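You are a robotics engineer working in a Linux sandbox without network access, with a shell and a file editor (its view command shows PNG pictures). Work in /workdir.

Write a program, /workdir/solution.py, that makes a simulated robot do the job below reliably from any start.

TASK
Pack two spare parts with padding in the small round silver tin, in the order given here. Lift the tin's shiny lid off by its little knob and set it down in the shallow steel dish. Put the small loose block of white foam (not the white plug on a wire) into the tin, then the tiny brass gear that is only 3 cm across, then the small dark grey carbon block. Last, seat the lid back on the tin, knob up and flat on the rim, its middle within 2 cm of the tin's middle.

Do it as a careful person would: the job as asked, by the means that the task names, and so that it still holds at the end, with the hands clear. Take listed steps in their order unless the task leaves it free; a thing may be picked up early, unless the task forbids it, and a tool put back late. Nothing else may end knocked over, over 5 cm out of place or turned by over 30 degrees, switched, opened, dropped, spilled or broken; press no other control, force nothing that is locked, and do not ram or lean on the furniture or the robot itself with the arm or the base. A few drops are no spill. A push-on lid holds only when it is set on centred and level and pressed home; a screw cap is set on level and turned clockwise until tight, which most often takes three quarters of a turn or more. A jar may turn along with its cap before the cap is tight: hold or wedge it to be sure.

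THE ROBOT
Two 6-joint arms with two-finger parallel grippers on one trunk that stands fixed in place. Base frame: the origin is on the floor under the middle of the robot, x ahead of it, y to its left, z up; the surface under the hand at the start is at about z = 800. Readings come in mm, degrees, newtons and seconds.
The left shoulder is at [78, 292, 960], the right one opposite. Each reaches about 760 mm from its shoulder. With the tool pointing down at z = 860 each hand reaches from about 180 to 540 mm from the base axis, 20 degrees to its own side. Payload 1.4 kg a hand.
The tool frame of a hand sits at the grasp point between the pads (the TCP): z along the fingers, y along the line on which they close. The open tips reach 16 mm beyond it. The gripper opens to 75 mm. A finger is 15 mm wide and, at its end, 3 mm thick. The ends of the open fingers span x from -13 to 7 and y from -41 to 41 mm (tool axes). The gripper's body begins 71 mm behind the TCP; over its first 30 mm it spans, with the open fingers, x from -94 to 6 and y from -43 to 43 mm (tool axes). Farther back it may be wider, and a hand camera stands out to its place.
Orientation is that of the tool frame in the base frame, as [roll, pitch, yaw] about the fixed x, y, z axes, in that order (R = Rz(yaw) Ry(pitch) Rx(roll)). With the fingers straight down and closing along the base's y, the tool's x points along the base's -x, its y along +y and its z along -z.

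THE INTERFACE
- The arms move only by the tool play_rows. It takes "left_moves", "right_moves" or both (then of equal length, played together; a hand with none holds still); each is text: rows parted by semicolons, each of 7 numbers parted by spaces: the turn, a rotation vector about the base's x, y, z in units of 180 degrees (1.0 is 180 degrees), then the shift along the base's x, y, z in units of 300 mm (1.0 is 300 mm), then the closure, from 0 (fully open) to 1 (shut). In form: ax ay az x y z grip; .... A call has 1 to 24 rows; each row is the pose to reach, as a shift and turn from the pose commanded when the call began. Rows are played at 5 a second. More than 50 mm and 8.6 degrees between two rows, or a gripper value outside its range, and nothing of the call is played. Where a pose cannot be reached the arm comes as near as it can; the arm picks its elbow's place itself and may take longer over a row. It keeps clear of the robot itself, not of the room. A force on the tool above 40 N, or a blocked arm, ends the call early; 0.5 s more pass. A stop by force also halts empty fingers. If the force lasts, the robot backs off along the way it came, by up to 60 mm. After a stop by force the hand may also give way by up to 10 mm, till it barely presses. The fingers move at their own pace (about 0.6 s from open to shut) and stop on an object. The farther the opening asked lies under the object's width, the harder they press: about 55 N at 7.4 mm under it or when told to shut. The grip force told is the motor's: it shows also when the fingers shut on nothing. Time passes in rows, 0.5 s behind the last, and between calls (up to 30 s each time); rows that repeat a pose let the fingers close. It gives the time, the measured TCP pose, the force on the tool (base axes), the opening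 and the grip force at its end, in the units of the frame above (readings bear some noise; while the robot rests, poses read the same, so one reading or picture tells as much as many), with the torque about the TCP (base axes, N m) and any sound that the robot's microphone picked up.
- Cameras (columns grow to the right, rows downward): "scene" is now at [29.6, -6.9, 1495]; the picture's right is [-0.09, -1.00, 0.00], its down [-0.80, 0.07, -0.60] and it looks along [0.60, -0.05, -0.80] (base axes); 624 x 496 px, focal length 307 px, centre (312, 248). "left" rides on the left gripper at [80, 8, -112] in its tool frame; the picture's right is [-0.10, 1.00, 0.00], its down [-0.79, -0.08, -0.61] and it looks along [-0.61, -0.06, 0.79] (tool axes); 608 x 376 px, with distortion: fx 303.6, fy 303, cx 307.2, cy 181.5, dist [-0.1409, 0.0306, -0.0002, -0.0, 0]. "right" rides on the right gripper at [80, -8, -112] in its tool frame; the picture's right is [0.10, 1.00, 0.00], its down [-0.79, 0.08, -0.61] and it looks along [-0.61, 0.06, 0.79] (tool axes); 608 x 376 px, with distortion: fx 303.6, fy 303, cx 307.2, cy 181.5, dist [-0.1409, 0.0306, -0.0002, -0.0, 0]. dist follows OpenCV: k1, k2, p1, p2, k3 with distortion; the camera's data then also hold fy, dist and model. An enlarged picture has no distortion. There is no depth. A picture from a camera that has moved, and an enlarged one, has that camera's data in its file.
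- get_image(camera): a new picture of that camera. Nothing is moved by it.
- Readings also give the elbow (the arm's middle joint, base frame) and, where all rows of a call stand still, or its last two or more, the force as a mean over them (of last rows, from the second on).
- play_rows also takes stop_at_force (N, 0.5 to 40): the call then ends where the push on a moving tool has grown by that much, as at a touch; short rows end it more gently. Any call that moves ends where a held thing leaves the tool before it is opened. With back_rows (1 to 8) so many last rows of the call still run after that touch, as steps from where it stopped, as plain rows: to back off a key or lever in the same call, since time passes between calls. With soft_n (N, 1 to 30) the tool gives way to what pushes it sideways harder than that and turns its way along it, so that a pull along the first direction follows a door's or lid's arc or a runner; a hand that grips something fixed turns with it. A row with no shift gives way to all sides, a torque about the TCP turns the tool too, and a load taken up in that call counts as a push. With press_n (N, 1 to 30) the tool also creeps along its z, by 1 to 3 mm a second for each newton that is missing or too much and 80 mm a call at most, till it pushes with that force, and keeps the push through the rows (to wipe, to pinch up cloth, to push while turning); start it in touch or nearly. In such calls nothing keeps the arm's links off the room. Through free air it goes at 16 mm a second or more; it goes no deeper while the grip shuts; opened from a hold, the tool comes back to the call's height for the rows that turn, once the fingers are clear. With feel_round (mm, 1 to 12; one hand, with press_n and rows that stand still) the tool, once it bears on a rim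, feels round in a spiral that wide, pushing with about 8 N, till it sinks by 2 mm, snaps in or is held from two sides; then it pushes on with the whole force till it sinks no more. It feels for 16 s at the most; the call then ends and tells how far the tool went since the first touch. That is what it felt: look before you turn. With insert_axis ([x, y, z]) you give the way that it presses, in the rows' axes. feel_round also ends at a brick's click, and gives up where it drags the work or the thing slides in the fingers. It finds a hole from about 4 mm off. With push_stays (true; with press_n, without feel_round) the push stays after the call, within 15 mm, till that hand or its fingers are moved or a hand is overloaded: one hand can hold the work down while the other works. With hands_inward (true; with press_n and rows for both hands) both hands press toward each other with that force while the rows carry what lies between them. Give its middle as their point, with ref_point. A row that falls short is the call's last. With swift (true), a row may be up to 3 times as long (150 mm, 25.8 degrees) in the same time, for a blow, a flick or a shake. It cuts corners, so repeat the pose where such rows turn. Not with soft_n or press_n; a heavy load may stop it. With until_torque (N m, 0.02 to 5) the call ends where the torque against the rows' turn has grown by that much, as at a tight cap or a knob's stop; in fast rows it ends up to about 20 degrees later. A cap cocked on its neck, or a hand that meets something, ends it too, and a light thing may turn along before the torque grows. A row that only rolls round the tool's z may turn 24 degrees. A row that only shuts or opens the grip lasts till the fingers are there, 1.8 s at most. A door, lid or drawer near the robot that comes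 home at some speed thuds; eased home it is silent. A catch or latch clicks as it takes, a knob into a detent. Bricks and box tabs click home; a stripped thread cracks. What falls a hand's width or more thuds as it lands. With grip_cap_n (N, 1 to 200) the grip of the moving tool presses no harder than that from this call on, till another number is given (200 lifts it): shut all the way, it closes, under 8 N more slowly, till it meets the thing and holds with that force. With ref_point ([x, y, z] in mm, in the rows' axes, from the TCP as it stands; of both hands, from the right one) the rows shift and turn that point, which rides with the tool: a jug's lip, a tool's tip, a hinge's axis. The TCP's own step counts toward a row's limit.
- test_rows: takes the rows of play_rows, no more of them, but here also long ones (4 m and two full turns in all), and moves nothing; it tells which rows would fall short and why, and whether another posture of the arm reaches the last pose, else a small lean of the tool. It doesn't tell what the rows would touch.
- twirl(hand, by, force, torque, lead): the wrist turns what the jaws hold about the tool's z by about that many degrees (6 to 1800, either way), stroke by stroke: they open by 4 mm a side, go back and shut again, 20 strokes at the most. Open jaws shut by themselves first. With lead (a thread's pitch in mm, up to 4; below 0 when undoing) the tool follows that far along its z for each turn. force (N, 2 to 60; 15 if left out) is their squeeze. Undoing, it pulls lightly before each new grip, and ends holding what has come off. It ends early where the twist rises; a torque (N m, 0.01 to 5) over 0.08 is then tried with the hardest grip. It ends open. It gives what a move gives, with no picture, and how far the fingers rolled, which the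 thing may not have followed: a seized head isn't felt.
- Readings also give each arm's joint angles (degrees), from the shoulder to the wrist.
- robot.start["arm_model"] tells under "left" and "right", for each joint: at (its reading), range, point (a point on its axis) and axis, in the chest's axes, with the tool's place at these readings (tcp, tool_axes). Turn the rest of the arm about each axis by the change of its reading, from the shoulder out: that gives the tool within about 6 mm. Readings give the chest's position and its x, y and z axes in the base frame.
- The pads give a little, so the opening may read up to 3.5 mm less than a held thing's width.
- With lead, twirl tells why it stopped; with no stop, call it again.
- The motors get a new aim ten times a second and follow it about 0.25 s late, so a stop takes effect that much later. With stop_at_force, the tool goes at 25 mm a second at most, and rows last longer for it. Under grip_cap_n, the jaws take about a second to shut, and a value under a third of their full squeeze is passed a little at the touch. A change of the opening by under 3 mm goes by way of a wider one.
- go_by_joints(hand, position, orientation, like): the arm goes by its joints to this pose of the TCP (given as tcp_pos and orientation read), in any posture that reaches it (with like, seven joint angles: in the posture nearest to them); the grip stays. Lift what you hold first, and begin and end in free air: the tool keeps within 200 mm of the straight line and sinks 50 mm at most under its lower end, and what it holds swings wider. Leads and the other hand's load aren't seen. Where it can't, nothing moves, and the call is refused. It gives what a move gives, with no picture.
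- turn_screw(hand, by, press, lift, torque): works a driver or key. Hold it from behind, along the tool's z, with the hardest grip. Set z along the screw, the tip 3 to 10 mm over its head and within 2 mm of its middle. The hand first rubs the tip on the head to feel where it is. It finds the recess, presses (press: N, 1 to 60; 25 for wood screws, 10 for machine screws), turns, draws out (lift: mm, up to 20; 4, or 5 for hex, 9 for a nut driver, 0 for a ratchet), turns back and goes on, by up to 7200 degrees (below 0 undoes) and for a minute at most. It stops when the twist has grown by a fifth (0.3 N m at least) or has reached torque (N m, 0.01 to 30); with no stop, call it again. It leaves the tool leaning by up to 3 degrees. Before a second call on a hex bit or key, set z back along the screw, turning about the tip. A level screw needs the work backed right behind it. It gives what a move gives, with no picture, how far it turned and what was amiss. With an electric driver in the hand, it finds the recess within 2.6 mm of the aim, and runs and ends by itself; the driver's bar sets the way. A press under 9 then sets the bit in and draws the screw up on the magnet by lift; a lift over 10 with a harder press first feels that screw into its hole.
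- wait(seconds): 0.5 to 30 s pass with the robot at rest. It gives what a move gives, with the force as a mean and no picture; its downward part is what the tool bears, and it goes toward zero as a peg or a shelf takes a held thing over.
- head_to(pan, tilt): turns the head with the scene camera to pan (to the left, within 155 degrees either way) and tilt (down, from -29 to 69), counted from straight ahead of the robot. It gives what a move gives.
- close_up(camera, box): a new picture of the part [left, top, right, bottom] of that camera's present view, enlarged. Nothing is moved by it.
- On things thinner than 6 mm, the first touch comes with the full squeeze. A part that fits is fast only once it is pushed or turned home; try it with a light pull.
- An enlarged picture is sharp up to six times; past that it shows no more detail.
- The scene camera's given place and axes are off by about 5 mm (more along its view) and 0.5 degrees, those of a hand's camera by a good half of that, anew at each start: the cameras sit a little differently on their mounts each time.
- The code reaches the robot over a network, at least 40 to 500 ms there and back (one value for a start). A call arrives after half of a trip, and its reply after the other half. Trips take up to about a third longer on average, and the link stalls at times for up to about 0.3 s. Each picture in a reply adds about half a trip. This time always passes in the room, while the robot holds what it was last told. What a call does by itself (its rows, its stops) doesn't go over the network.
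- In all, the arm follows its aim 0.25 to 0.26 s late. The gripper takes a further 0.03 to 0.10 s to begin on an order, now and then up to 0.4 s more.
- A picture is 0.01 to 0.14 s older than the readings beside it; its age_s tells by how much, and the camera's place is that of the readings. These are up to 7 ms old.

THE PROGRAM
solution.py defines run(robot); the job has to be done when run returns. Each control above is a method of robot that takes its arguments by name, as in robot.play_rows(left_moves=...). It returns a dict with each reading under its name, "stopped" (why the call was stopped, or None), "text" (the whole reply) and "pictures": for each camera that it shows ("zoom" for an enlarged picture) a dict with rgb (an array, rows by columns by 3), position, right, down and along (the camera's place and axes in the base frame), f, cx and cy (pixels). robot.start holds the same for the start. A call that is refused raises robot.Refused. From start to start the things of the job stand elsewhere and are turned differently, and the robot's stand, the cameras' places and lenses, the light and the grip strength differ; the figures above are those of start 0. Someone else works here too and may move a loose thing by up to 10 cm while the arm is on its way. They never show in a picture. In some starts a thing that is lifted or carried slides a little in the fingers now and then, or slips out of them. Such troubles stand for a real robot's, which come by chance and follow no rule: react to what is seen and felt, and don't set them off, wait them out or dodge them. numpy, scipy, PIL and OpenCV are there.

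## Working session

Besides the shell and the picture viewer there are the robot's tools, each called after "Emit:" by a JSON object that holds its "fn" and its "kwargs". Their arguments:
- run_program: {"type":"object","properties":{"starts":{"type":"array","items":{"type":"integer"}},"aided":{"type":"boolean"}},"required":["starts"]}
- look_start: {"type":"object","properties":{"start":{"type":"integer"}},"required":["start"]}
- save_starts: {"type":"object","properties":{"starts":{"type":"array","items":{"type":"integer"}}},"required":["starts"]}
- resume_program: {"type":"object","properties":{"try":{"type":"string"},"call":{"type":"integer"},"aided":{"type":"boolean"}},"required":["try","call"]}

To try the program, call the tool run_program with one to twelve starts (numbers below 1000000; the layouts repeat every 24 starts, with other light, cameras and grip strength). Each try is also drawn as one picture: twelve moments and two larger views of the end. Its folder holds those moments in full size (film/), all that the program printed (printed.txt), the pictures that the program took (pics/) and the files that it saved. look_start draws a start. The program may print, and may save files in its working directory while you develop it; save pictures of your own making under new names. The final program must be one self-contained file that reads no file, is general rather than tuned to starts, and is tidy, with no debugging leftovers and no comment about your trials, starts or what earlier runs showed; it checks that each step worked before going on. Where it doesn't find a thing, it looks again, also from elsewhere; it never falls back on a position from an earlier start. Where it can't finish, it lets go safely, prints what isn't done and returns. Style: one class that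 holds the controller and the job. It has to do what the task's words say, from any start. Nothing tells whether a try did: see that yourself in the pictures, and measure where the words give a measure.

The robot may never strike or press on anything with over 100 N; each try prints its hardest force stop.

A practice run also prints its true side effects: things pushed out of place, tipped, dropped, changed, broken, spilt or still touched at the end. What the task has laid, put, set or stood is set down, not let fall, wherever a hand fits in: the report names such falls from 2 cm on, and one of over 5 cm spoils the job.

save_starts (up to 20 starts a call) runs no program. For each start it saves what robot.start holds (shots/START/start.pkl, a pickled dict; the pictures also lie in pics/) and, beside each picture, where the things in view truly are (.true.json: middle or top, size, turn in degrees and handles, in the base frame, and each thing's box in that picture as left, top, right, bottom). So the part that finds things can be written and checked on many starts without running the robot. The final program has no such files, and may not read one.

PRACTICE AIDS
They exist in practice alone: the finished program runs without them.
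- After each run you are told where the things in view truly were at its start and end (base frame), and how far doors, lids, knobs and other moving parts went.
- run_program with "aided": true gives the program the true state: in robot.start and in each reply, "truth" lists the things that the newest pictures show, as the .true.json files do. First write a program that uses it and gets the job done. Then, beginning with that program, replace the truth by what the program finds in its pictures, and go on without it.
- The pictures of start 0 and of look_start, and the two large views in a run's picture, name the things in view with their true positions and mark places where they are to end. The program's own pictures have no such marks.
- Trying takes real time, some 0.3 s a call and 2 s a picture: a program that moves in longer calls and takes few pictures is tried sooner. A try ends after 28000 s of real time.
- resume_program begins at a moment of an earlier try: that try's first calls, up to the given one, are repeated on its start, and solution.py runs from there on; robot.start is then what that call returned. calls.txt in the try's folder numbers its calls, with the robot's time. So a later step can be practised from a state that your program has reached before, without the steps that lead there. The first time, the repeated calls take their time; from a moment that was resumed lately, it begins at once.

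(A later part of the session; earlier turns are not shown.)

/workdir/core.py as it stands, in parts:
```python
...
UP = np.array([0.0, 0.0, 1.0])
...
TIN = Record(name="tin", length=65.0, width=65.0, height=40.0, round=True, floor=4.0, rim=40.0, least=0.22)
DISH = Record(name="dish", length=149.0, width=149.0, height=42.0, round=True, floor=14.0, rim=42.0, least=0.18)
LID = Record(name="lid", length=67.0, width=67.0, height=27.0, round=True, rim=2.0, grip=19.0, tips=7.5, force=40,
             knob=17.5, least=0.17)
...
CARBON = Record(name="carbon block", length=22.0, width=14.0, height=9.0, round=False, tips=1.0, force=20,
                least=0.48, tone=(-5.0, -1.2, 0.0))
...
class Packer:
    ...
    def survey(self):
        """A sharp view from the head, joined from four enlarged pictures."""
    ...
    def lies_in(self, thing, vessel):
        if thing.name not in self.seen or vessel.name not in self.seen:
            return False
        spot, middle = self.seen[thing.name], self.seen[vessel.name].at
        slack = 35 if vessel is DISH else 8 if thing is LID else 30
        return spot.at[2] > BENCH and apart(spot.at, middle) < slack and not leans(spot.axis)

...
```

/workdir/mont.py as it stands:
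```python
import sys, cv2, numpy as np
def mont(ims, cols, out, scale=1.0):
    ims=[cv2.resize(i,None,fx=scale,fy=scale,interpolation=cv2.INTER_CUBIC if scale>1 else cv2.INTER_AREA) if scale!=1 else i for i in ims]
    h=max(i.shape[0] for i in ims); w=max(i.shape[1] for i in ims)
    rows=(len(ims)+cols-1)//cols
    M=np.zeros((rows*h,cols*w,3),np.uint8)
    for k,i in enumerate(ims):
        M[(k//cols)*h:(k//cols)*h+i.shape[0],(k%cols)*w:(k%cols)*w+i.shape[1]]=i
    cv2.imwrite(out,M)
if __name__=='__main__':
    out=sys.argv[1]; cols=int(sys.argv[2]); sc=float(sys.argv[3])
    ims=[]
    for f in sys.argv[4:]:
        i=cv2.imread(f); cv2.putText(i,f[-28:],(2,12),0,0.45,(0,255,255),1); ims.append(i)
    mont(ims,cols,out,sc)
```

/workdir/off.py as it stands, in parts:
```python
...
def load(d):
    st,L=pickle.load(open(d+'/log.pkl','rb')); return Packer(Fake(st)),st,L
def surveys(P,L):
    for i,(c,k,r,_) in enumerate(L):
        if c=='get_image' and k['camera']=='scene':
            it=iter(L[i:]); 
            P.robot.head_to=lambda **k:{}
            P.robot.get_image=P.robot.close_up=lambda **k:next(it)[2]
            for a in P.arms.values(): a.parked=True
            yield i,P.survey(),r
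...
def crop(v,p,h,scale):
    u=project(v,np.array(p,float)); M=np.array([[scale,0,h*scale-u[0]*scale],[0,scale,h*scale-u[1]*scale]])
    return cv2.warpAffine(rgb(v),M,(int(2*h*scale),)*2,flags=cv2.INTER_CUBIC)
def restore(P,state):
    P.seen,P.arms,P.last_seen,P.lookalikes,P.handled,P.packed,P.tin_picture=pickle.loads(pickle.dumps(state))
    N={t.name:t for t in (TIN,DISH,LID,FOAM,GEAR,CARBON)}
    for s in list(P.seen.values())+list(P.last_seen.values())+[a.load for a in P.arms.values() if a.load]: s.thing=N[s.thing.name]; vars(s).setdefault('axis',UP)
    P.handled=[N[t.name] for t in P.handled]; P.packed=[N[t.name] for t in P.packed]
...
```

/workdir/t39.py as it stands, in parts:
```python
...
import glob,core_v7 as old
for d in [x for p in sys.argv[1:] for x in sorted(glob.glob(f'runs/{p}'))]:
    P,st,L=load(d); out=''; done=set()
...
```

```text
truly, at the start (base frame, mm): plug middle [410.0, 0.0, 853.0], turned 180.0 degrees; steel parts dish middle [550.0, -30.0, 821.0], turned 180.0 degrees; foam piece middle [375.0, -139.0, 809.0]; dross tin middle [410.0, 0.0, 820.0], turned 180.0 degrees; brass pinion middle [415.0, 91.0, 806.0], turned -178.0 degrees; carbon brush middle [585.0, 82.0, 804.0], turned 10.0 degrees; output shaft middle [396.0, -212.0, 850.0], turned to -0.0 degrees (shut -2.0, open 2.0); worm gearbox middle [416.0, -269.0, 859.0], turned -164.0 degrees; output shaft middle [569.0, -146.0, 850.0], turned to -0.0 degrees (shut -2.0, open 2.0); output shaft middle [518.0, -276.0, 850.0], turned to -0.0 degrees (shut -2.0, open 2.0); worm gearbox middle [575.0, -207.0, 859.0], turned -178.0 degrees; worm gearbox middle [541.0, -333.0, 859.0], turned -162.0 degrees; worm gearbox middle [413.0, -454.0, 859.0], turned -80.0 degrees;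 output shaft middle [414.0, -457.0, 850.0], turned to 0.0 degrees (shut -2.0, open 2.0); white connector middle [626.0, -132.0, 808.0], turned -108.0 degrees
truly, at the end (base frame, mm): plug middle [413.0, 3.0, 853.0], turned -176.0 degrees; steel parts dish middle [550.0, -30.0, 821.0], turned 180.0 degrees; foam piece middle [408.0, -9.0, 813.0]; dross tin middle [414.0, 3.0, 820.0], turned 173.0 degrees; brass pinion middle [419.0, 11.0, 810.0], turned 169.0 degrees; carbon brush middle [418.0, 0.0, 824.0], turned -53.0 degrees; worm gearbox middle [416.0, -269.0, 859.0], turned -164.0 degrees; output shaft middle [396.0, -212.0, 850.0], turned to -0.0 degrees (shut -2.0, open 2.0); worm gearbox middle [413.0, -454.0, 859.0], turned -80.0 degrees; output shaft middle [332.0, -511.0, 850.0], turned to -0.0 degrees (shut -2.0, open 2.0); output shaft middle [414.0, -457.0, 850.0], turned to 0.0 degrees (shut -2.0, open 2.0); worm gearbox middle [321.0, -571.0, 859.0], turned 166.0 degrees; output shaft middle [518.0, -276.0, 850.0], turned to -0.0 degrees (shut -2.0, open 2.0); worm gearbox middle [541.0, -333.0, 859.0], turned -162.0 degrees; gear motor middle [444.0, -577.0, 922.0], turned -172.0 degrees; worm gearbox middle [575.0, -207.0, 859.0], turned -178.0 degrees
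truly, parts that move: output shaft turns from -2 (shut) to 2 (open) degrees: -0 at the start, -0 to -0 on the way, -0 at the end; output shaft turns from -2 (shut) to 2 (open) degrees: -0 at the start, -0 to -0 on the way, -0 at the end; output shaft turns from -2 (shut) to 2 (open) degrees: -0 at the start, -0 to -0 on the way, -0 at the end; output shaft turns from -2 (shut) to 2 (open) degrees: 0 at the start, 0 to 0 on the way, 0 at the end; output shaft turns from -2 (shut) to 2 (open) degrees: -0 at the start, -0 to -0 on the way, -0 at the end; output shaft turns from -2 (shut) to 2 (open) degrees: -0 at the start, -0 to -0 on the way, -0 at the end; output shaft turns from -2 (shut) to 2 (open) degrees: -0 at the start, -0 to -0 on the way, -0 at the end
Setback: the lid slipped out of the fingers.
The foam, the gear and the carbon block are in the tin, and the lid is on.

start 127: the program ran to its end; ended at 334 s after 164 calls; force stops 0; side effects: none; picture: runs/025_start127/film.png
truly, at the start (base frame, mm): plug middle [410.0, -50.0, 853.0], turned -180.0 degrees; steel parts dish middle [550.0, -80.0, 821.0], turned 180.0 degrees; foam piece middle [375.0, -189.0, 809.0]; dross tin middle [410.0, -50.0, 820.0], turned -180.0 degrees; brass pinion middle [408.0, 68.0, 806.0], turned 43.0 degrees; carbon brush middle [520.0, 45.0, 804.0], turned 33.0 degrees; output shaft middle [396.0, -262.0, 850.0], turned to -0.0 degrees (shut -2.0, open 2.0); worm gearbox middle [417.0, -319.0, 859.0], turned -164.0 degrees; output shaft middle [569.0, -196.0, 850.0], turned to -0.0 degrees (shut -2.0, open 2.0); output shaft middle [519.0, -326.0, 850.0], turned to -0.0 degrees (shut -2.0, open 2.0); worm gearbox middle [575.0, -257.0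, 859.0], turned -178.0 degrees; worm gearbox middle [541.0, -383.0, 859.0], turned -162.0 degrees; white connector middle [626.0, -182.0, 808.0], turned -108.0 degrees
truly, at the end (base frame, mm): plug middle [409.0, -49.0, 853.0], turned -180.0 degrees; steel parts dish middle [550.0, -80.0, 821.0], turned -180.0 degrees; foam piece middle [397.0, -57.0, 813.0]; dross tin middle [411.0, -48.0, 820.0], turned 180.0 degrees; carbon brush middle [415.0, -46.0, 823.0], turned 35.0 degrees; output shaft middle [396.0, -262.0, 850.0], turned to -0.0 degrees (shut -2.0, open 2.0); worm gearbox middle [417.0, -319.0, 859.0], turned -164.0 degrees; worm gearbox middle [413.0, -503.0, 859.0], turned -80.0 degrees; output shaft middle [414.0, -507.0, 850.0], turned to 0.0 degrees (shut -2.0, open 2.0); output shaft middle [519.0, -326.0, 850.0], turned to -0.0 degrees (shut -2.0, open 2.0); output shaft middle [332.0, -561.0, 850.0], turned to -0.0 degrees (shut -2.0, open 2.0); worm gearbox middle [541.0, -383.0, 859.0], turned -162.0 degrees; worm gearbox middle [321.0, -621.0, 859.0], turned 166.0 degrees; worm gearbox middle [575.0, -257.0, 859.0], turned -178.0 degrees; output shaft middle [569.0, -196.0, 850.0], turned to -0.0 degrees (shut -2.0, open 2.0); gear motor middle [445.0, -626.0, 922.0], turned -172.0 degrees
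truly, parts that move: output shaft turns from -2 (shut) to 2 (open) degrees: -0 at the start, -0 to -0 on the way, -0 at the end; output shaft turns from -2 (shut) to 2 (open) degrees: -0 at the start, -0 to -0 on the way, -0 at the end; output shaft turns from -2 (shut) to 2 (open) degrees: -0 at the start, -0 to -0 on the way, -0 at the end; output shaft turns from -2 (shut) to 2 (open) degrees: 0 at the start, 0 to 0 on the way, 0 at the end; output shaft turns from -2 (shut) to 2 (open) degrees: -0 at the start, -0 to -0 on the way, -0 at the end; output shaft turns from -2 (shut) to 2 (open) degrees: -0 at the start, -0 to -0 on the way, -0 at the end
The foam, the gear and the carbon block are in the tin, and the lid is on.
```

```bash
cd /workdir && cat > tinpics.py <<'EOF'
"""montage of the last open-tin view and the final view of each try, from the program's own head pictures"""
from off import *
import glob
rows=[]
for d in [x for p in sys.argv[1:] for x in sorted(glob.glob(f'runs/{p}'))]:
    P,st,L=load(d)
    S=[(i,state) for i,(c,k,r,state) in enumerate(L) if c=='get_image' and k['camera']=='scene']
    pair=[]
    for want in (lambda:P.lies_in(CARBON,TIN) and P.lies_in(LID,DISH),lambda:True):
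        for i,state in S[::-1]:
            restore(P,state)
            if want(): break
        it=iter(L[i:]); P.robot.head_to=lambda **k:{}
        P.robot.get_image=P.robot.close_up=lambda **k:next(it)[2]
        for a in P.arms.values(): a.parked=True
        im=crop(P.survey(),P.seen['tin'].at+UP*32,55,1.8); cv2.putText(im,d.split('start')[1],(3,16),0,.6,(0,255,255),2); pair.append(im)
    rows.append(np.vstack(pair))
while len(rows)%6: rows.append(0*rows[0])
cv2.imwrite('v/a.png',np.vstack([np.hstack(rows[k:k+6]) for k in range(0,len(rows),6)]))
EOF
python3 tinpics.py '025_*'; for s in 121 119 117 120 126; do echo == $s; grep "PRINT\|read_view" runs/025_start$s/log.txt | sed -E 's/, /,/g; s/\.0\b//g; s/ +/ /g; s/read_view\(view\)dish[^ ]* //; s/,800\]/]/g; s/foam[^ ]* //; s/carb.*//' | cut -c1-110; done
```

```text
== 121
 26 31 tin[406.7,-48.7] lid[406.7,-48.7,840]0.48 bras[333.5,-28]0.84 
 52 76 tin[405.2,-48.1]0.78 lid[549.3,-78.1,814]0.33 bras[334,-28.5]0.82 
 82 138 tin[397.2,-45.5]0.74 lid[549.3,-78.1,814]0.33 bras[333.5,-28]0.83 
112 214 tin[397.2,-45.5]0.72 lid[549.3,-78.1,814]0.33 bras[400.8,-37.8,804] 
141 273 tin[397.2,-45.5]0.73 lid[549.3,-78.1,814]0.33 bras[400.8,-37.8,804] 
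168 318 tin[397,-46.2]0.73 lid[397.2,-46,840]0.49 marks=
 PRINT The gear and the 
== 119
 26 41 tin[410.1,2.6] lid[410.1,2.6,840]0.40 bras[470,186]0.84 
 54 101 tin[408,2.6]0.63 lid[549.2,-28.8,814]0.32 bras[470,186]0.84 
 84 170 tin[408,2.6]0.63 lid[549.2,-28.8,814]0.32 bras[470,186]0.84 
 PRINT Setback: the brass gear slipped out of the fingers.
102 232 tin[408,2.6]0.63 lid[549.2,-28.8,814]0.32 bras[466,186.5]0.83 
 PRINT Setback: the brass gear slipped out of the fingers.
120 288 tin[408,2.6]0.63 lid[549.2,-28.8,814]0.32 bras[422,167]0.83 
148 376 tin[408.2,2.6]0.61 lid[549.2,-28.8,814]0.32 bras[415.3,5.8,804] 
177 442 tin[408.2,2.7]0.61 lid[549.2,-28.8,814]0.32 bras[415.3,5.8,804] 
205 500 tin[408.4,1.8]0.61 lid[408.3,0.5,840]0.40 marks=
 PRINT The gear and the 
== 117
 26 35 tin[411.4,-0.5] lid[411.4,-0.5,840]0.37 bras[353,231.5]0.81 
 53 86 tin[410,-0.1]0.67 lid[556.4,-32.4,814]0.29 bras[353,231.5]0.81 
 85 152 tin[412,0.5]0.68 lid[556.4,-32.4,814]0.29 bras[353,231.5]0.81 
 PRINT Setback: the brass gear is no longer where it was seen.
 98 196 tin[412,0.5]0.67 lid[556.4,-32.4,814]0.29 bras[371,154.5]0.81 
130 280 tin[412,0.5]0.66 lid[556.4,-32.4,814]0.29 bras[407.4,-5.6,804] 
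158 336 tin[412,0.5]0.66 lid[556.4,-32.4,814]0.29 bras[407.4,-5.6,804] 
185 383 tin[411.8,0.2]0.66 lid[412.4,-0.8,840]0.38 marks=
 PRINT The gear and the 
== 120
 28 36 tin[417.7,-3.5] lid[417.7,-3.5,840]0.40 bras[388.5,219.5]0.81 
 54 83 tin[416.5,-3.5]0.68 lid[568.2,-40.3,814]0.26 bras[388.5,219.5]0.81 
 83 145 tin[413.2,-6.1]0.68 lid[568.2,-40.3,814]0.26 bras[388.5,219.5]0.81 
 PRINT Setback: the brass gear is no longer where it was seen.
 99 194 tin[413.2,-6.1]0.68 lid[568.2,-40.3,814]0.25 bras[468,221]0.82 
128 265 tin[412.8,-6.4]0.68 lid[568.2,-40.3,814]0.26 bras[418.9,-1.2,804] 
156 322 tin[412.8,-6.4]0.68 lid[568.2,-40.3,814]0.26 bras[418.9,-1.2,804] 
183 367 tin[413.9,-6.9]0.68 lid[413.9,-5.3,840]0.42 marks=
 PRINT The gear and the 
== 126
 26 32 tin[415.7,-4.1] lid[415.7,-4.1,840]0.43 bras[419.5,87]0.84 
 PRINT Setback: the lid slipped out of the fingers.
 45 66 tin[414.3,-4]0.70 bras[419.5,87]0.84 
 86 150 tin[414.5,-4]0.69 lid[558.4,-40.6,814]0.32 bras[419.5,87]0.84 
116 217 tin[414.5,-4]0.68 lid[558.4,-40.6,814]0.32 bras[419.5,87]0.84 
145 287 tin[418.2,-1]0.66 lid[558.3,-40.6,814]0.33 bras[419.1,4.4,804] 
176 345 tin[418.2,-1]0.67 lid[558.4,-40.6,814]0.33 bras[419.1,4.4,804] 
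201 387 tin[418.4,-1.9]0.67 lid[418.2,-1,840]0.43 marks=
 PRINT The gear and the 
```

View /workdir/v/a.png

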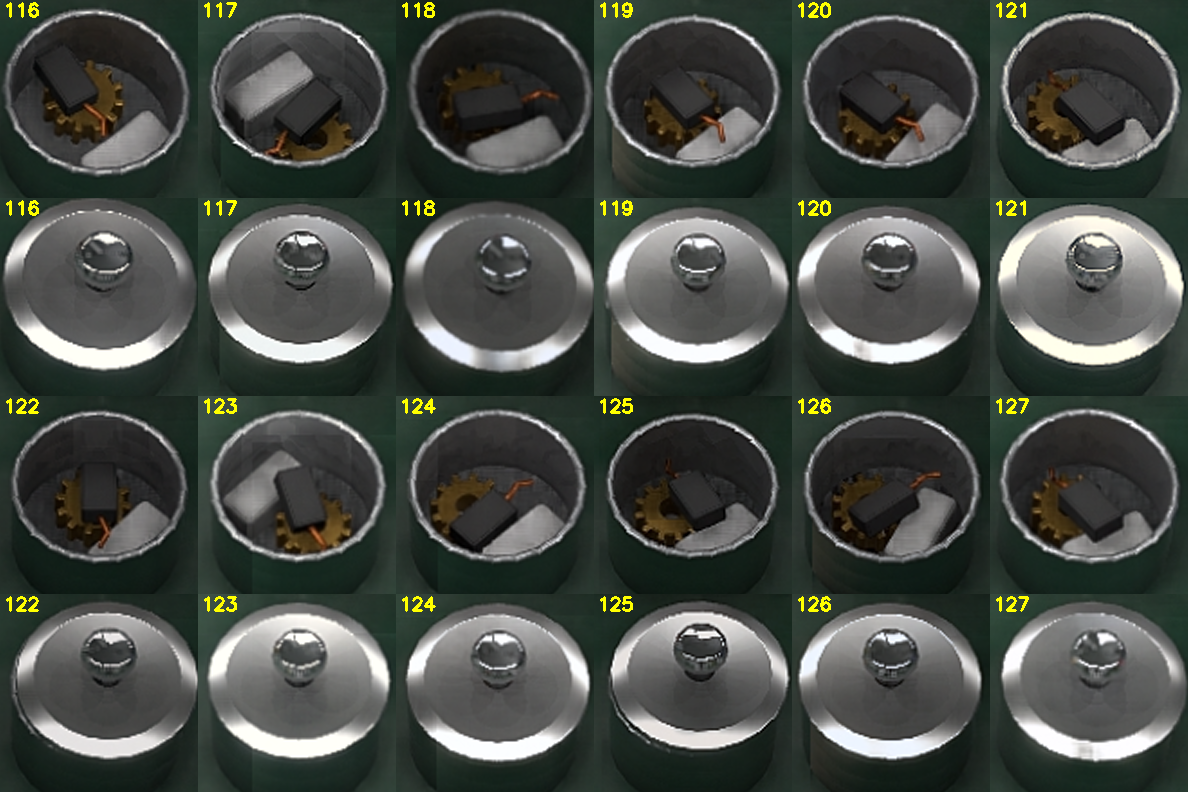

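```bash
cd /workdir && ls && wc -l core.py && sed -n 1,420p core.py
```

```text
a.txt
au1.pkl
au1.txt
au2.pkl
au2.txt
au3.pkl
au4.pkl
b.txt
clean.py
confirm_views.pkl
core.py
core_v1.py
core_v2.py
core_v3.py
core_v4.py
core_v5.py
core_v6.py
core_v7.py
core_v8.py
drop.py
drops_all.pkl
exp.py
kin.py
lg.sh
lib0.py
lib1.py
mk.sh
mkdrop.sh
mont.py
o1.txt
o12.txt
o2.txt
o3.txt
off.py
pics
reg.py
reg2.py
runs
shots
solution.py
start0
stats.py
summ.py
t1.py
t10.py
t11.py
t12.py
t13.py
t14.py
t15.py
t16.py
t17.py
t18.py
t19.py
t2.py
t20.py
t21.py
t22.py
t23.py
t24.py
t25.py
t26.py
t3.py
t30.py
t31.py
t32.py
t33.py
t34.py
t35.py
t36.py
t37.py
t38.py
t39.py
t4.py
t5.py
t6.py
t7.py
t8.py
t9.py
tail.py
tinpics.py
v
1088 core.py
"""Packs a foam block, a brass gear and a carbon block into the round tin and shuts it.

The head camera finds the things on the green bench. Each picture of a hand camera is laid over the head camera's by
the marks on the bench, which tells where that hand truly is. Each step is checked in a new picture before the next.
Lengths are in millimetres, angles in degrees, places in the base frame.
"""
from itertools import product
from types import SimpleNamespace as Record

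import cv2
import numpy as np
from scipy.optimize import least_squares
from scipy.spatial.transform import Rotation

BENCH = 800.0
AREA = np.array([[210.0, -330.0], [750.0, 390.0]])
UP = np.array([0.0, 0.0, 1.0])
SIDES = {"left": 1, "right": -1}

# The arm is steered as a chain of six joints; FRICTION_LAG is about how far each trails its order.
FULL_OPENING = 75.0
GRIP_POINT = np.array([-1.0, 0.0, 10.0])
HAND_CAMERA = np.array([80.0, 0.0, -112.0])
UPRIGHT_PITCH = 22.0
JOINTS = [0, 1, 3, 4, 5, 6]
JOINT_MARGIN = np.array([3.0, 3.0, 26.0, 3.0, 3.0, 3.0])
STEADY_ELBOW = 50.0
FRICTION_LAG = np.array([0.3, 0.8, 0.7, 0.35, 0.1, 0.55])

# floor, rim, knob: levels over a thing's foot; grip: width between the fingers; tips: level of the fingertips in a
# grasp; force: squeeze; least: lowest score of a fit that counts; tone: weights of greenness, lightness, yellowness.
TIN = Record(name="tin", length=65.0, width=65.0, height=40.0, round=True, floor=4.0, rim=40.0, least=0.22)
DISH = Record(name="dish", length=149.0, width=149.0, height=42.0, round=True, floor=14.0, rim=42.0, least=0.18)
LID = Record(name="lid", length=67.0, width=67.0, height=27.0, round=True, rim=2.0, grip=19.0, tips=7.5, force=40,
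             knob=17.5, least=0.17)
FOAM = Record(name="foam block", length=32.0, width=15.0, height=17.0, round=False, tips=4.5, least=0.53,
              tone=(-4.0, 1.0, 0.0))
GEAR = Record(name="brass gear", length=28.5, width=28.5, height=12.0, round=True, grip=29.0, tips=3.5, force=25,
              least=0.53, tone=(0.0, 0.0, 1.5))
CARBON = Record(name="carbon block", length=22.0, width=14.0, height=9.0, round=False, tips=1.0, force=20,
                least=0.48, tone=(-5.0, -1.2, 0.0))
# The lid's plate and knob as ellipsoids: half axes, level of the middle, weight in a fit.
LID_SHAPE = (((33.7, 33.7, 2.5), 2.5, 0.6), ((10.0, 10.0, 5.5), 21.5, 0.4))
CARBON_LEAD = np.array([[28.0, -4.0, 5.0], [28.0, 4.0, 5.0]])
PARTS = (FOAM, GEAR, CARBON)
STEPS = ((LID, DISH), (FOAM, TIN), (GEAR, TIN), (CARBON, TIN), (LID, TIN))
# A load is carried with its foot at CARRY_HEIGHT over the bench, and may hang up to SLIDE lower than it was grasped.
CARRY_HEIGHT = 68.0
SLIDE = 20.0
ATTEMPTS = 6


class Setback(Exception):
    """A step did not work out as it should."""


def turn(*degrees):
    """The rotation matrix of a rotation vector."""
    return Rotation.from_rotvec(degrees, degrees=True).as_matrix()


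def turn_of(matrix):
    return Rotation.from_matrix(matrix).as_rotvec(degrees=True)


def attitude(heading, pitch, lean=0.0):
    """The tool's axes with the fingers down, tipped by pitch toward the heading and by lean across it."""
    return turn(0, 0, heading) @ turn(lean, 0, 0) @ turn(0, -pitch, 0) @ np.diag([-1.0, 1.0, -1.0])


def toward(heading):
    return turn(0, 0, heading)[:, 0]


def bearing(vector):
    return np.degrees(np.arctan2(vector[1], vector[0]))


def wrap(angle, period=360.0):
    return (angle + period / 2) % period - period / 2


def apart(a, b):
    """The horizontal distance."""
    return np.linalg.norm(np.asarray(a)[..., :2] - np.asarray(b)[..., :2], axis=-1)


def level(point, z):
    return np.array([point[0], point[1], z])


def circle(radius, count=48):
    angles = np.linspace(0, 2 * np.pi, count, endpoint=False)
    return radius * np.c_[np.cos(angles), np.sin(angles), np.zeros(count)]


def lattice(*axes):
    return np.stack(np.meshgrid(*axes, indexing="ij"), axis=-1).astype(float)


def span(half, step):
    return np.arange(-round(half / step), round(half / step) + 1) * step


def blur(image, sigma):
    return cv2.GaussianBlur(np.asarray(image, np.float32), (0, 0), sigma)


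def disc(radius):
    return cv2.getStructuringElement(cv2.MORPH_ELLIPSE, (2 * int(radius) + 1,) * 2)


def contrast(inside, around):
    """The filter that gives the mean over one mask less the mean over another."""
    return (inside / inside.sum() - around / around.sum()).astype(np.float32)


def peaks(scores, least, radius):
    """The indices of the local maxima above least, best first."""
    tops = np.argwhere((scores >= cv2.dilate(scores, np.ones((2 * radius + 1,) * 2, np.uint8))) & (scores > least))
    kept = []
    for top in sorted(map(tuple, tops), key=lambda index: -scores[index]):
        if all(apart(top, other) > radius for other in kept):
            kept.append(top)
    return kept


def cheapest(options, surcharge):
    """The option of least cost. The slow surcharge is reckoned only for those that can still win."""
    best, least = None, np.inf
    for option in sorted(options, key=lambda option: option.cost):
        if option.cost >= least:
            break
        option.cost += surcharge(option)
        if option.cost < least:
            best, least = option, option.cost
    return best


def project(view, points):
    local = (points - view.place) @ view.axes
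    flat = local[..., :2] / np.maximum(local[..., 2:], 1e-3)
    r2 = np.minimum((flat ** 2).sum(-1, keepdims=True), 3.0)
    return view.centre + view.focal * flat * (1 + view.bend[0] * r2 + view.bend[1] * r2 ** 2)


def sample(image, pixels):
    pixels = pixels.astype(np.float32)
    return cv2.remap(image, pixels[..., 0], pixels[..., 1], cv2.INTER_LINEAR)


def onto_plane(eye, rays, z):
    return eye + rays * (z - eye[2]) / rays[..., 2:]


def finger_thickness(depth):
    """A finger's thickness at this depth behind its tip."""
    return 2.2 + 0.16 * depth + 0.21 * np.maximum(depth - 30, 0)


def finger_outline(opening):
    """The outlines of both fingers as the hand camera sees them, in tool axes."""
    outlines = []
    for side in (-1, 1):
        outer = [(6, opening / 2 + finger_thickness(d), 16 - d) for d in np.linspace(28, 2, 12)]
        end = [(5, opening / 2 + 1.1, 16)] + [(x, opening / 2, 16) for x in (2, -1.5, -5)]
        back = [(-5 - 0.95 * d, opening / 2, 16 - d) for d in np.linspace(2, 22, 8)]
        outlines.append(np.array(outer + end + back) * [1, side, 1])
    return np.array(outlines)


def hand_points(opening):
    """Points on the fingers, body, camera and wrist, in tool axes."""
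    fingers = [(x, side * (opening / 2 + share * finger_thickness(d)), 16 - d)
               for d in np.r_[0:42:2, 42:88:6] for x in np.linspace(6, -5 - 0.95 * d, 2 + d // 10)
               for side in (-1, 1) for share in (0, 1)]
    body = lattice(np.linspace(-94, 6, 6), np.linspace(-45, 45, 5), [-71, -101]).reshape(-1, 3)
    camera = lattice([35, 62, 80, 98], [-24, 0, 24], [-96, -128]).reshape(-1, 3)
    wrist = np.concatenate([circle(36, 8) + [-44, 0, z] for z in (-130, -170, -210)])
    return np.concatenate([fingers, body, camera, wrist])


def corners_of(thing):
    if thing.round:
        return np.concatenate([circle(thing.width / 2, 24) + UP * z for z in (0, thing.height)])
    return lattice((-0.5, 0, 0.5), (-0.5, 0.5), (0, 1)).reshape(-1, 3) * [thing.length, thing.width, thing.height]


def resting_poses(tin, dish):
    """Rows of x, y, level and tilt (x, y) for a lid that lies flat or leans on the wall of the tin or the dish."""
    places = (tin + dish) / 2 + lattice(span(140, 4), span(140, 4), [0]).reshape(-1, 3)
    in_dish, poses = apart(places, dish) < 66, []
    places[:, 2] += DISH.floor * in_dish
    for middle, radius, sign in ((tin, TIN.width / 2 + 14, 1), (dish, DISH.width / 2 - 4, 1 - 2 * in_dish)):
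        distance = apart(places, middle)
        outward = (places - middle)[:, :2] * (sign / np.maximum(distance, 1))[:, None]
        at_wall = np.abs(distance - radius) < 8 + radius / 3
        poses += [np.c_[places, tilt * outward][at_wall] for tilt in range(15, 90, 10)]
    on_rims = places[(apart(places, tin) < 65) | (apart(places, dish) < 100)] * [1, 1, 0] + UP * (BENCH + TIN.rim)
    return np.concatenate(poses + [np.pad(np.r_[places, on_rims], ((0, 0), (0, 2)))])


def make_spot(thing, at, heading=0.0, axis=UP, **details):
    """A thing's pose: the middle of its foot, the heading of its length and its upward axis."""
    return Record(thing=thing, at=at, heading=heading, axis=axis, **details)


def facing(axis):
    """The rotation that tips the vertical onto the axis."""
    return Rotation.align_vectors([axis], [UP])[0].as_matrix()


def leans(axis):
    return axis[2] < np.cos(np.radians(12))


def gaps_to(points, spot):
    """The distances of points from a thing; below zero inside it."""
    local = (points - spot.at) @ facing(spot.axis) @ turn(0, 0, spot.heading)
    thing = spot.thing
    if thing in (TIN, DISH):
        beside = np.abs(apart(local, 0 * UP) - thing.width / 2 + 1) - 1
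    elif thing.round:
        beside = apart(local, 0 * UP) - thing.width / 2
    else:
        beside = (np.abs(local[..., :2]) - [thing.length / 2, thing.width / 2]).max(-1)
    gaps = np.stack([beside, local[..., 2] - thing.height])
    return np.linalg.norm(np.maximum(gaps, 0), axis=0) + np.minimum(gaps.max(0), 0)


class Packer:
    """The controller of both arms, and the job."""

    def __init__(self, robot):
        self.robot = robot
        self.readings = dict(robot.start)
        self.arms = {name: self.make_arm(name) for name in SIDES}
        self.cast = {name: self.colour_cast(picture["rgb"]) for name, picture in robot.start["pictures"].items()}
        self.grid = lattice(np.arange(*AREA[:, 0]), np.arange(*AREA[:, 1]), [BENCH])[:, :, 0]
        self.scene = self.pattern = self.clutter = None
        self.seen, self.last_seen, self.lookalikes, self.doubted = {}, {}, {}, {}
        self.handled, self.packed, self.tried, self.tin_picture = [], [], [], None

    # ------------------------------------------------------------------ kinematics

    def make_arm(self, name):
        """An arm's model and state. shift and twist lead from the pose that is read to the true one."""
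        model = self.robot.start["arm_model"][name]
        chest = np.array(self.readings["chest position"])
        chest_axes = np.array(self.readings["chest axes"]).T
        axes = np.array(model["axis"])[JOINTS] @ chest_axes.T
        arm = Record(name=name, zero=np.array(model["at"])[JOINTS], limits=np.array(model["range"])[JOINTS].T,
                     axes=axes / np.linalg.norm(axes, axis=1, keepdims=True),
                     points=np.array(model["point"])[JOINTS] @ chest_axes.T + chest,
                     tcp=chest_axes @ model["tcp"] + chest, tool=chest_axes @ np.array(model["tool_axes"]).T,
                     lag=np.c_[np.zeros(6), FRICTION_LAG], doubt=FRICTION_LAG[:, None, None] ** 2 * np.eye(2) / 10,
                     shift=np.zeros(3), twist=np.eye(3),
                     mount=None, calibrated=False, closure=0.0, load=None, parked=False)
        arm.aim = self.read_pose(arm)
        return arm

    @staticmethod
    def forward(arm, joints):
        """The TCP, the tool's axes and the Jacobian at these joint angles."""
        rotation, origin, axes, points = np.eye(3), np.zeros(3), [], []
        steps = Rotation.from_rotvec(arm.axes * (joints - arm.zero)[:, None], degrees=True).as_matrix()
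        for axis, point, step in zip(arm.axes, arm.points, steps):
            axes.append(rotation @ axis)
            points.append(rotation @ point + origin)
            origin = origin + rotation @ (point - step @ point)
            rotation = rotation @ step
        tcp = rotation @ arm.tcp + origin
        return tcp, rotation @ arm.tool, np.r_[np.radians(np.cross(axes, tcp - np.array(points))).T, np.array(axes).T]

    def inverse(self, arm, position, rotation, guess, margin=JOINT_MARGIN):
        """The joint angles that come nearest to a pose, and how far they miss it."""
        weights = np.array([1, 1, 1, 0.3, 0.3, 0.3])

        def miss(joints):
            tcp, tool, _ = self.forward(arm, joints)
            return weights * np.r_[tcp - position, turn_of(tool @ rotation.T)]

        low, high = arm.limits[0] + margin, arm.limits[1] - margin
        fit = least_squares(miss, np.clip(guess, low + 0.01, high - 0.01), bounds=(low, high), max_nfev=40, xtol=1e-5,
                            jac=lambda joints: weights[:, None] * self.forward(arm, joints)[2])
        return fit.x, np.linalg.norm(fit.fun / weights)

    def read_pose(self, arm):
        angles = self.readings[arm.name + "_orientation"]
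        return np.array(self.readings[arm.name + "_tcp_pos"]), Rotation.from_euler("xyz", angles, True).as_matrix()

    def read_joints(self, arm):
        angles = np.array(self.readings[arm.name + "_joint angles"])[JOINTS]
        return self.inverse(arm, *self.read_pose(arm), angles, margin=-5)[0]

    def pose(self, arm):
        """Where the grip point truly is, and the tool's true axes."""
        position, rotation = self.read_pose(arm)
        rotation = rotation @ arm.twist
        return position + arm.shift + rotation @ GRIP_POINT, rotation

    def joints_for(self, arm, point, rotation, margin=JOINT_MARGIN):
        radial = bearing(point - arm.points[0])
        roll = wrap(bearing(-rotation[:, 0]) - radial)
        guess = [-SIDES[arm.name] * radial, 35, 80, 45, 90, SIDES[arm.name] * roll]
        return self.inverse(arm, point - rotation @ GRIP_POINT - arm.shift, rotation @ arm.twist.T, guess, margin)

    # ------------------------------------------------------------------ motion

    def call(self, control, **arguments):
        try:
            reply = getattr(self.robot, control)(**arguments)
        except self.robot.Refused as refusal:
            raise Setback(f"{control} was refused: {refusal}") from refusal
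        self.readings.update(reply)
        return reply

    def play(self, arm, poses, **options):
        """Plays the poses as rows and watches the load. False where a harmless stop cut them short."""
        for first in range(0, len(poses), 24):
            batch = poses[first:first + 24]
            rows = [np.r_[turn_of(rotation @ arm.aim[1].T) / 180, (position - arm.aim[0]) / 300, arm.closure]
                    for position, rotation in batch]
            text = "; ".join(" ".join(f"{value:.5f}" for value in row) for row in rows)
            reply = self.call("play_rows", **{arm.name + "_moves": text}, **options)
            arm.aim = batch[-1]
            if reply["stopped"] or "out of reach" in reply["text"]:
                arm.aim = self.read_pose(arm)
            if arm.load and not self.holds(arm, arm.load.thing):
                lost, arm.load = arm.load.thing, None
                raise Setback(f"the {lost.name} slipped out of the fingers")
            if reply["stopped"] and "left the tool" in reply["stopped"]:
                return False
            if reply["stopped"]:
                raise Setback(f"the {arm.name} arm was stopped: {reply['stopped']}")
        return True

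    def path(self, arm, start, end, pace):
        """Poses on a straight line, each joint ordered ahead by its lag, and the way each joint goes last."""
        (origin, before, _), (goal, after, _) = self.forward(arm, start), self.forward(arm, end)
        count = 1 + int(max(np.linalg.norm(goal - origin) / pace, np.linalg.norm(turn_of(after @ before.T)) / 5,
                            np.abs(end - start).max() / 7))
        poses, previous, last = [], start, arm.aim
        for share in np.arange(1, count + 1) / count:
            blend = start + share * (end - start)
            joints = self.inverse(arm, origin + share * (goal - origin), self.forward(arm, blend)[1], blend)[0]
            way = np.clip((joints - previous) / 0.12, -1, 1)
            order = joints + arm.lag[:, 0] + way * arm.lag[:, 1]
            position, tool, _ = self.forward(arm, np.clip(order, arm.limits[0] + 1, arm.limits[1] - 1))
            swing = turn_of(tool @ last[1].T)
            parts = 1 + int(max(np.linalg.norm(position - last[0]) / min(1.6 * pace, 45), np.linalg.norm(swing) / 8))
            poses += [(last[0] + (position - last[0]) * k / parts, turn(*swing * k / parts) @ last[1])
                      for k in range(1, parts + 1)]
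            previous, last = joints, (position, tool)
        return poses + poses[-1:], way

    def move(self, arm, point, rotation, pace=22.0, touching=False):
        """Brings the grip point to a place, at pace millimetres a row."""
        arm.parked, end = False, self.joints_for(arm, point, rotation)[0]
        for _ in range(12):
            distance = np.linalg.norm(point - self.pose(arm)[0])
            poses, way = self.path(arm, self.read_joints(arm), end, pace)
            if self.play(arm, poses):
                short = end - self.read_joints(arm)
                if not touching and np.abs(short).max() < 2:
                    self.learn_lag(arm, way, short, distance)
                return
        raise Setback(f"the {arm.name} arm keeps being stopped")

    @staticmethod
    def learn_lag(arm, way, short, distance):
        """A Kalman step for each joint's sag and friction, from how far it fell short."""
        arm.doubt[:, 0, 0] += FRICTION_LAG ** 2 * (0.01 + distance / 1000)
        mix = np.c_[np.ones(6), way]
        spread = np.einsum("jab,jb->ja", arm.doubt, mix)
        gain = spread * (np.abs(way[:, None]) == 1) / ((mix * spread).sum(1, keepdims=True) + 0.01)
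        arm.lag = np.clip(arm.lag + gain * np.clip(short, -1, 1)[:, None], [-1.5, 0], [1.5, 1.5])
        arm.doubt -= gain[:, :, None] * spread[:, None, :]

    def settle(self, arm, point, rotation, slack=4.0, pace=12.0):
        """Repeats a move until the hand is at its place."""
        for _ in range(5):
            self.move(arm, point, rotation, pace)
            miss, pace = self.pose(arm)[0] - point, 3.0
            if np.linalg.norm(miss[:2]) < 2.2 and abs(miss[2]) < slack:
                return
        if np.linalg.norm(miss) > 8:
            raise Setback(f"the {arm.name} hand does not get to its place")

    def opening(self, arm):
        return self.readings[arm.name + "_opening"]

    def holds(self, arm, thing):
        return self.opening(arm) > 4 and self.readings[arm.name + "_finger_force"] > (0.9 if thing is FOAM else 4)

    def set_opening(self, arm, opening, **options):
        arm.closure = float(np.clip(1 - opening / FULL_OPENING, 0, 1))
        for _ in range(2):
            if self.play(arm, [arm.aim] * (6 if opening == 0 else 2), **options):
                return

    def rise(self, arm, z, pace=22.0):
        point, rotation = self.pose(arm)
        if point[2] < z - 3:
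            self.move(arm, level(point, z), rotation, pace)

    @staticmethod
    def overhead(arm, point):
        """A high place within easy reach, on the way to the point."""
        shoulder = arm.points[0]
        return level(shoulder + (point - shoulder) * min(370 / apart(point, shoulder), 1), BENCH + 175)

    def park(self, arm):
        """Takes the hand out of the head camera's view and the other arm's way."""
        if not arm.parked:
            self.rise(arm, BENCH + 78)
            point, rotation = self.pose(arm)
            if point[2] < BENCH + 160:
                self.move(arm, self.overhead(arm, point), rotation)
            self.move(arm, np.array([280.0, 340 * SIDES[arm.name], BENCH + 235]), attitude(0, 15), pace=35)
```

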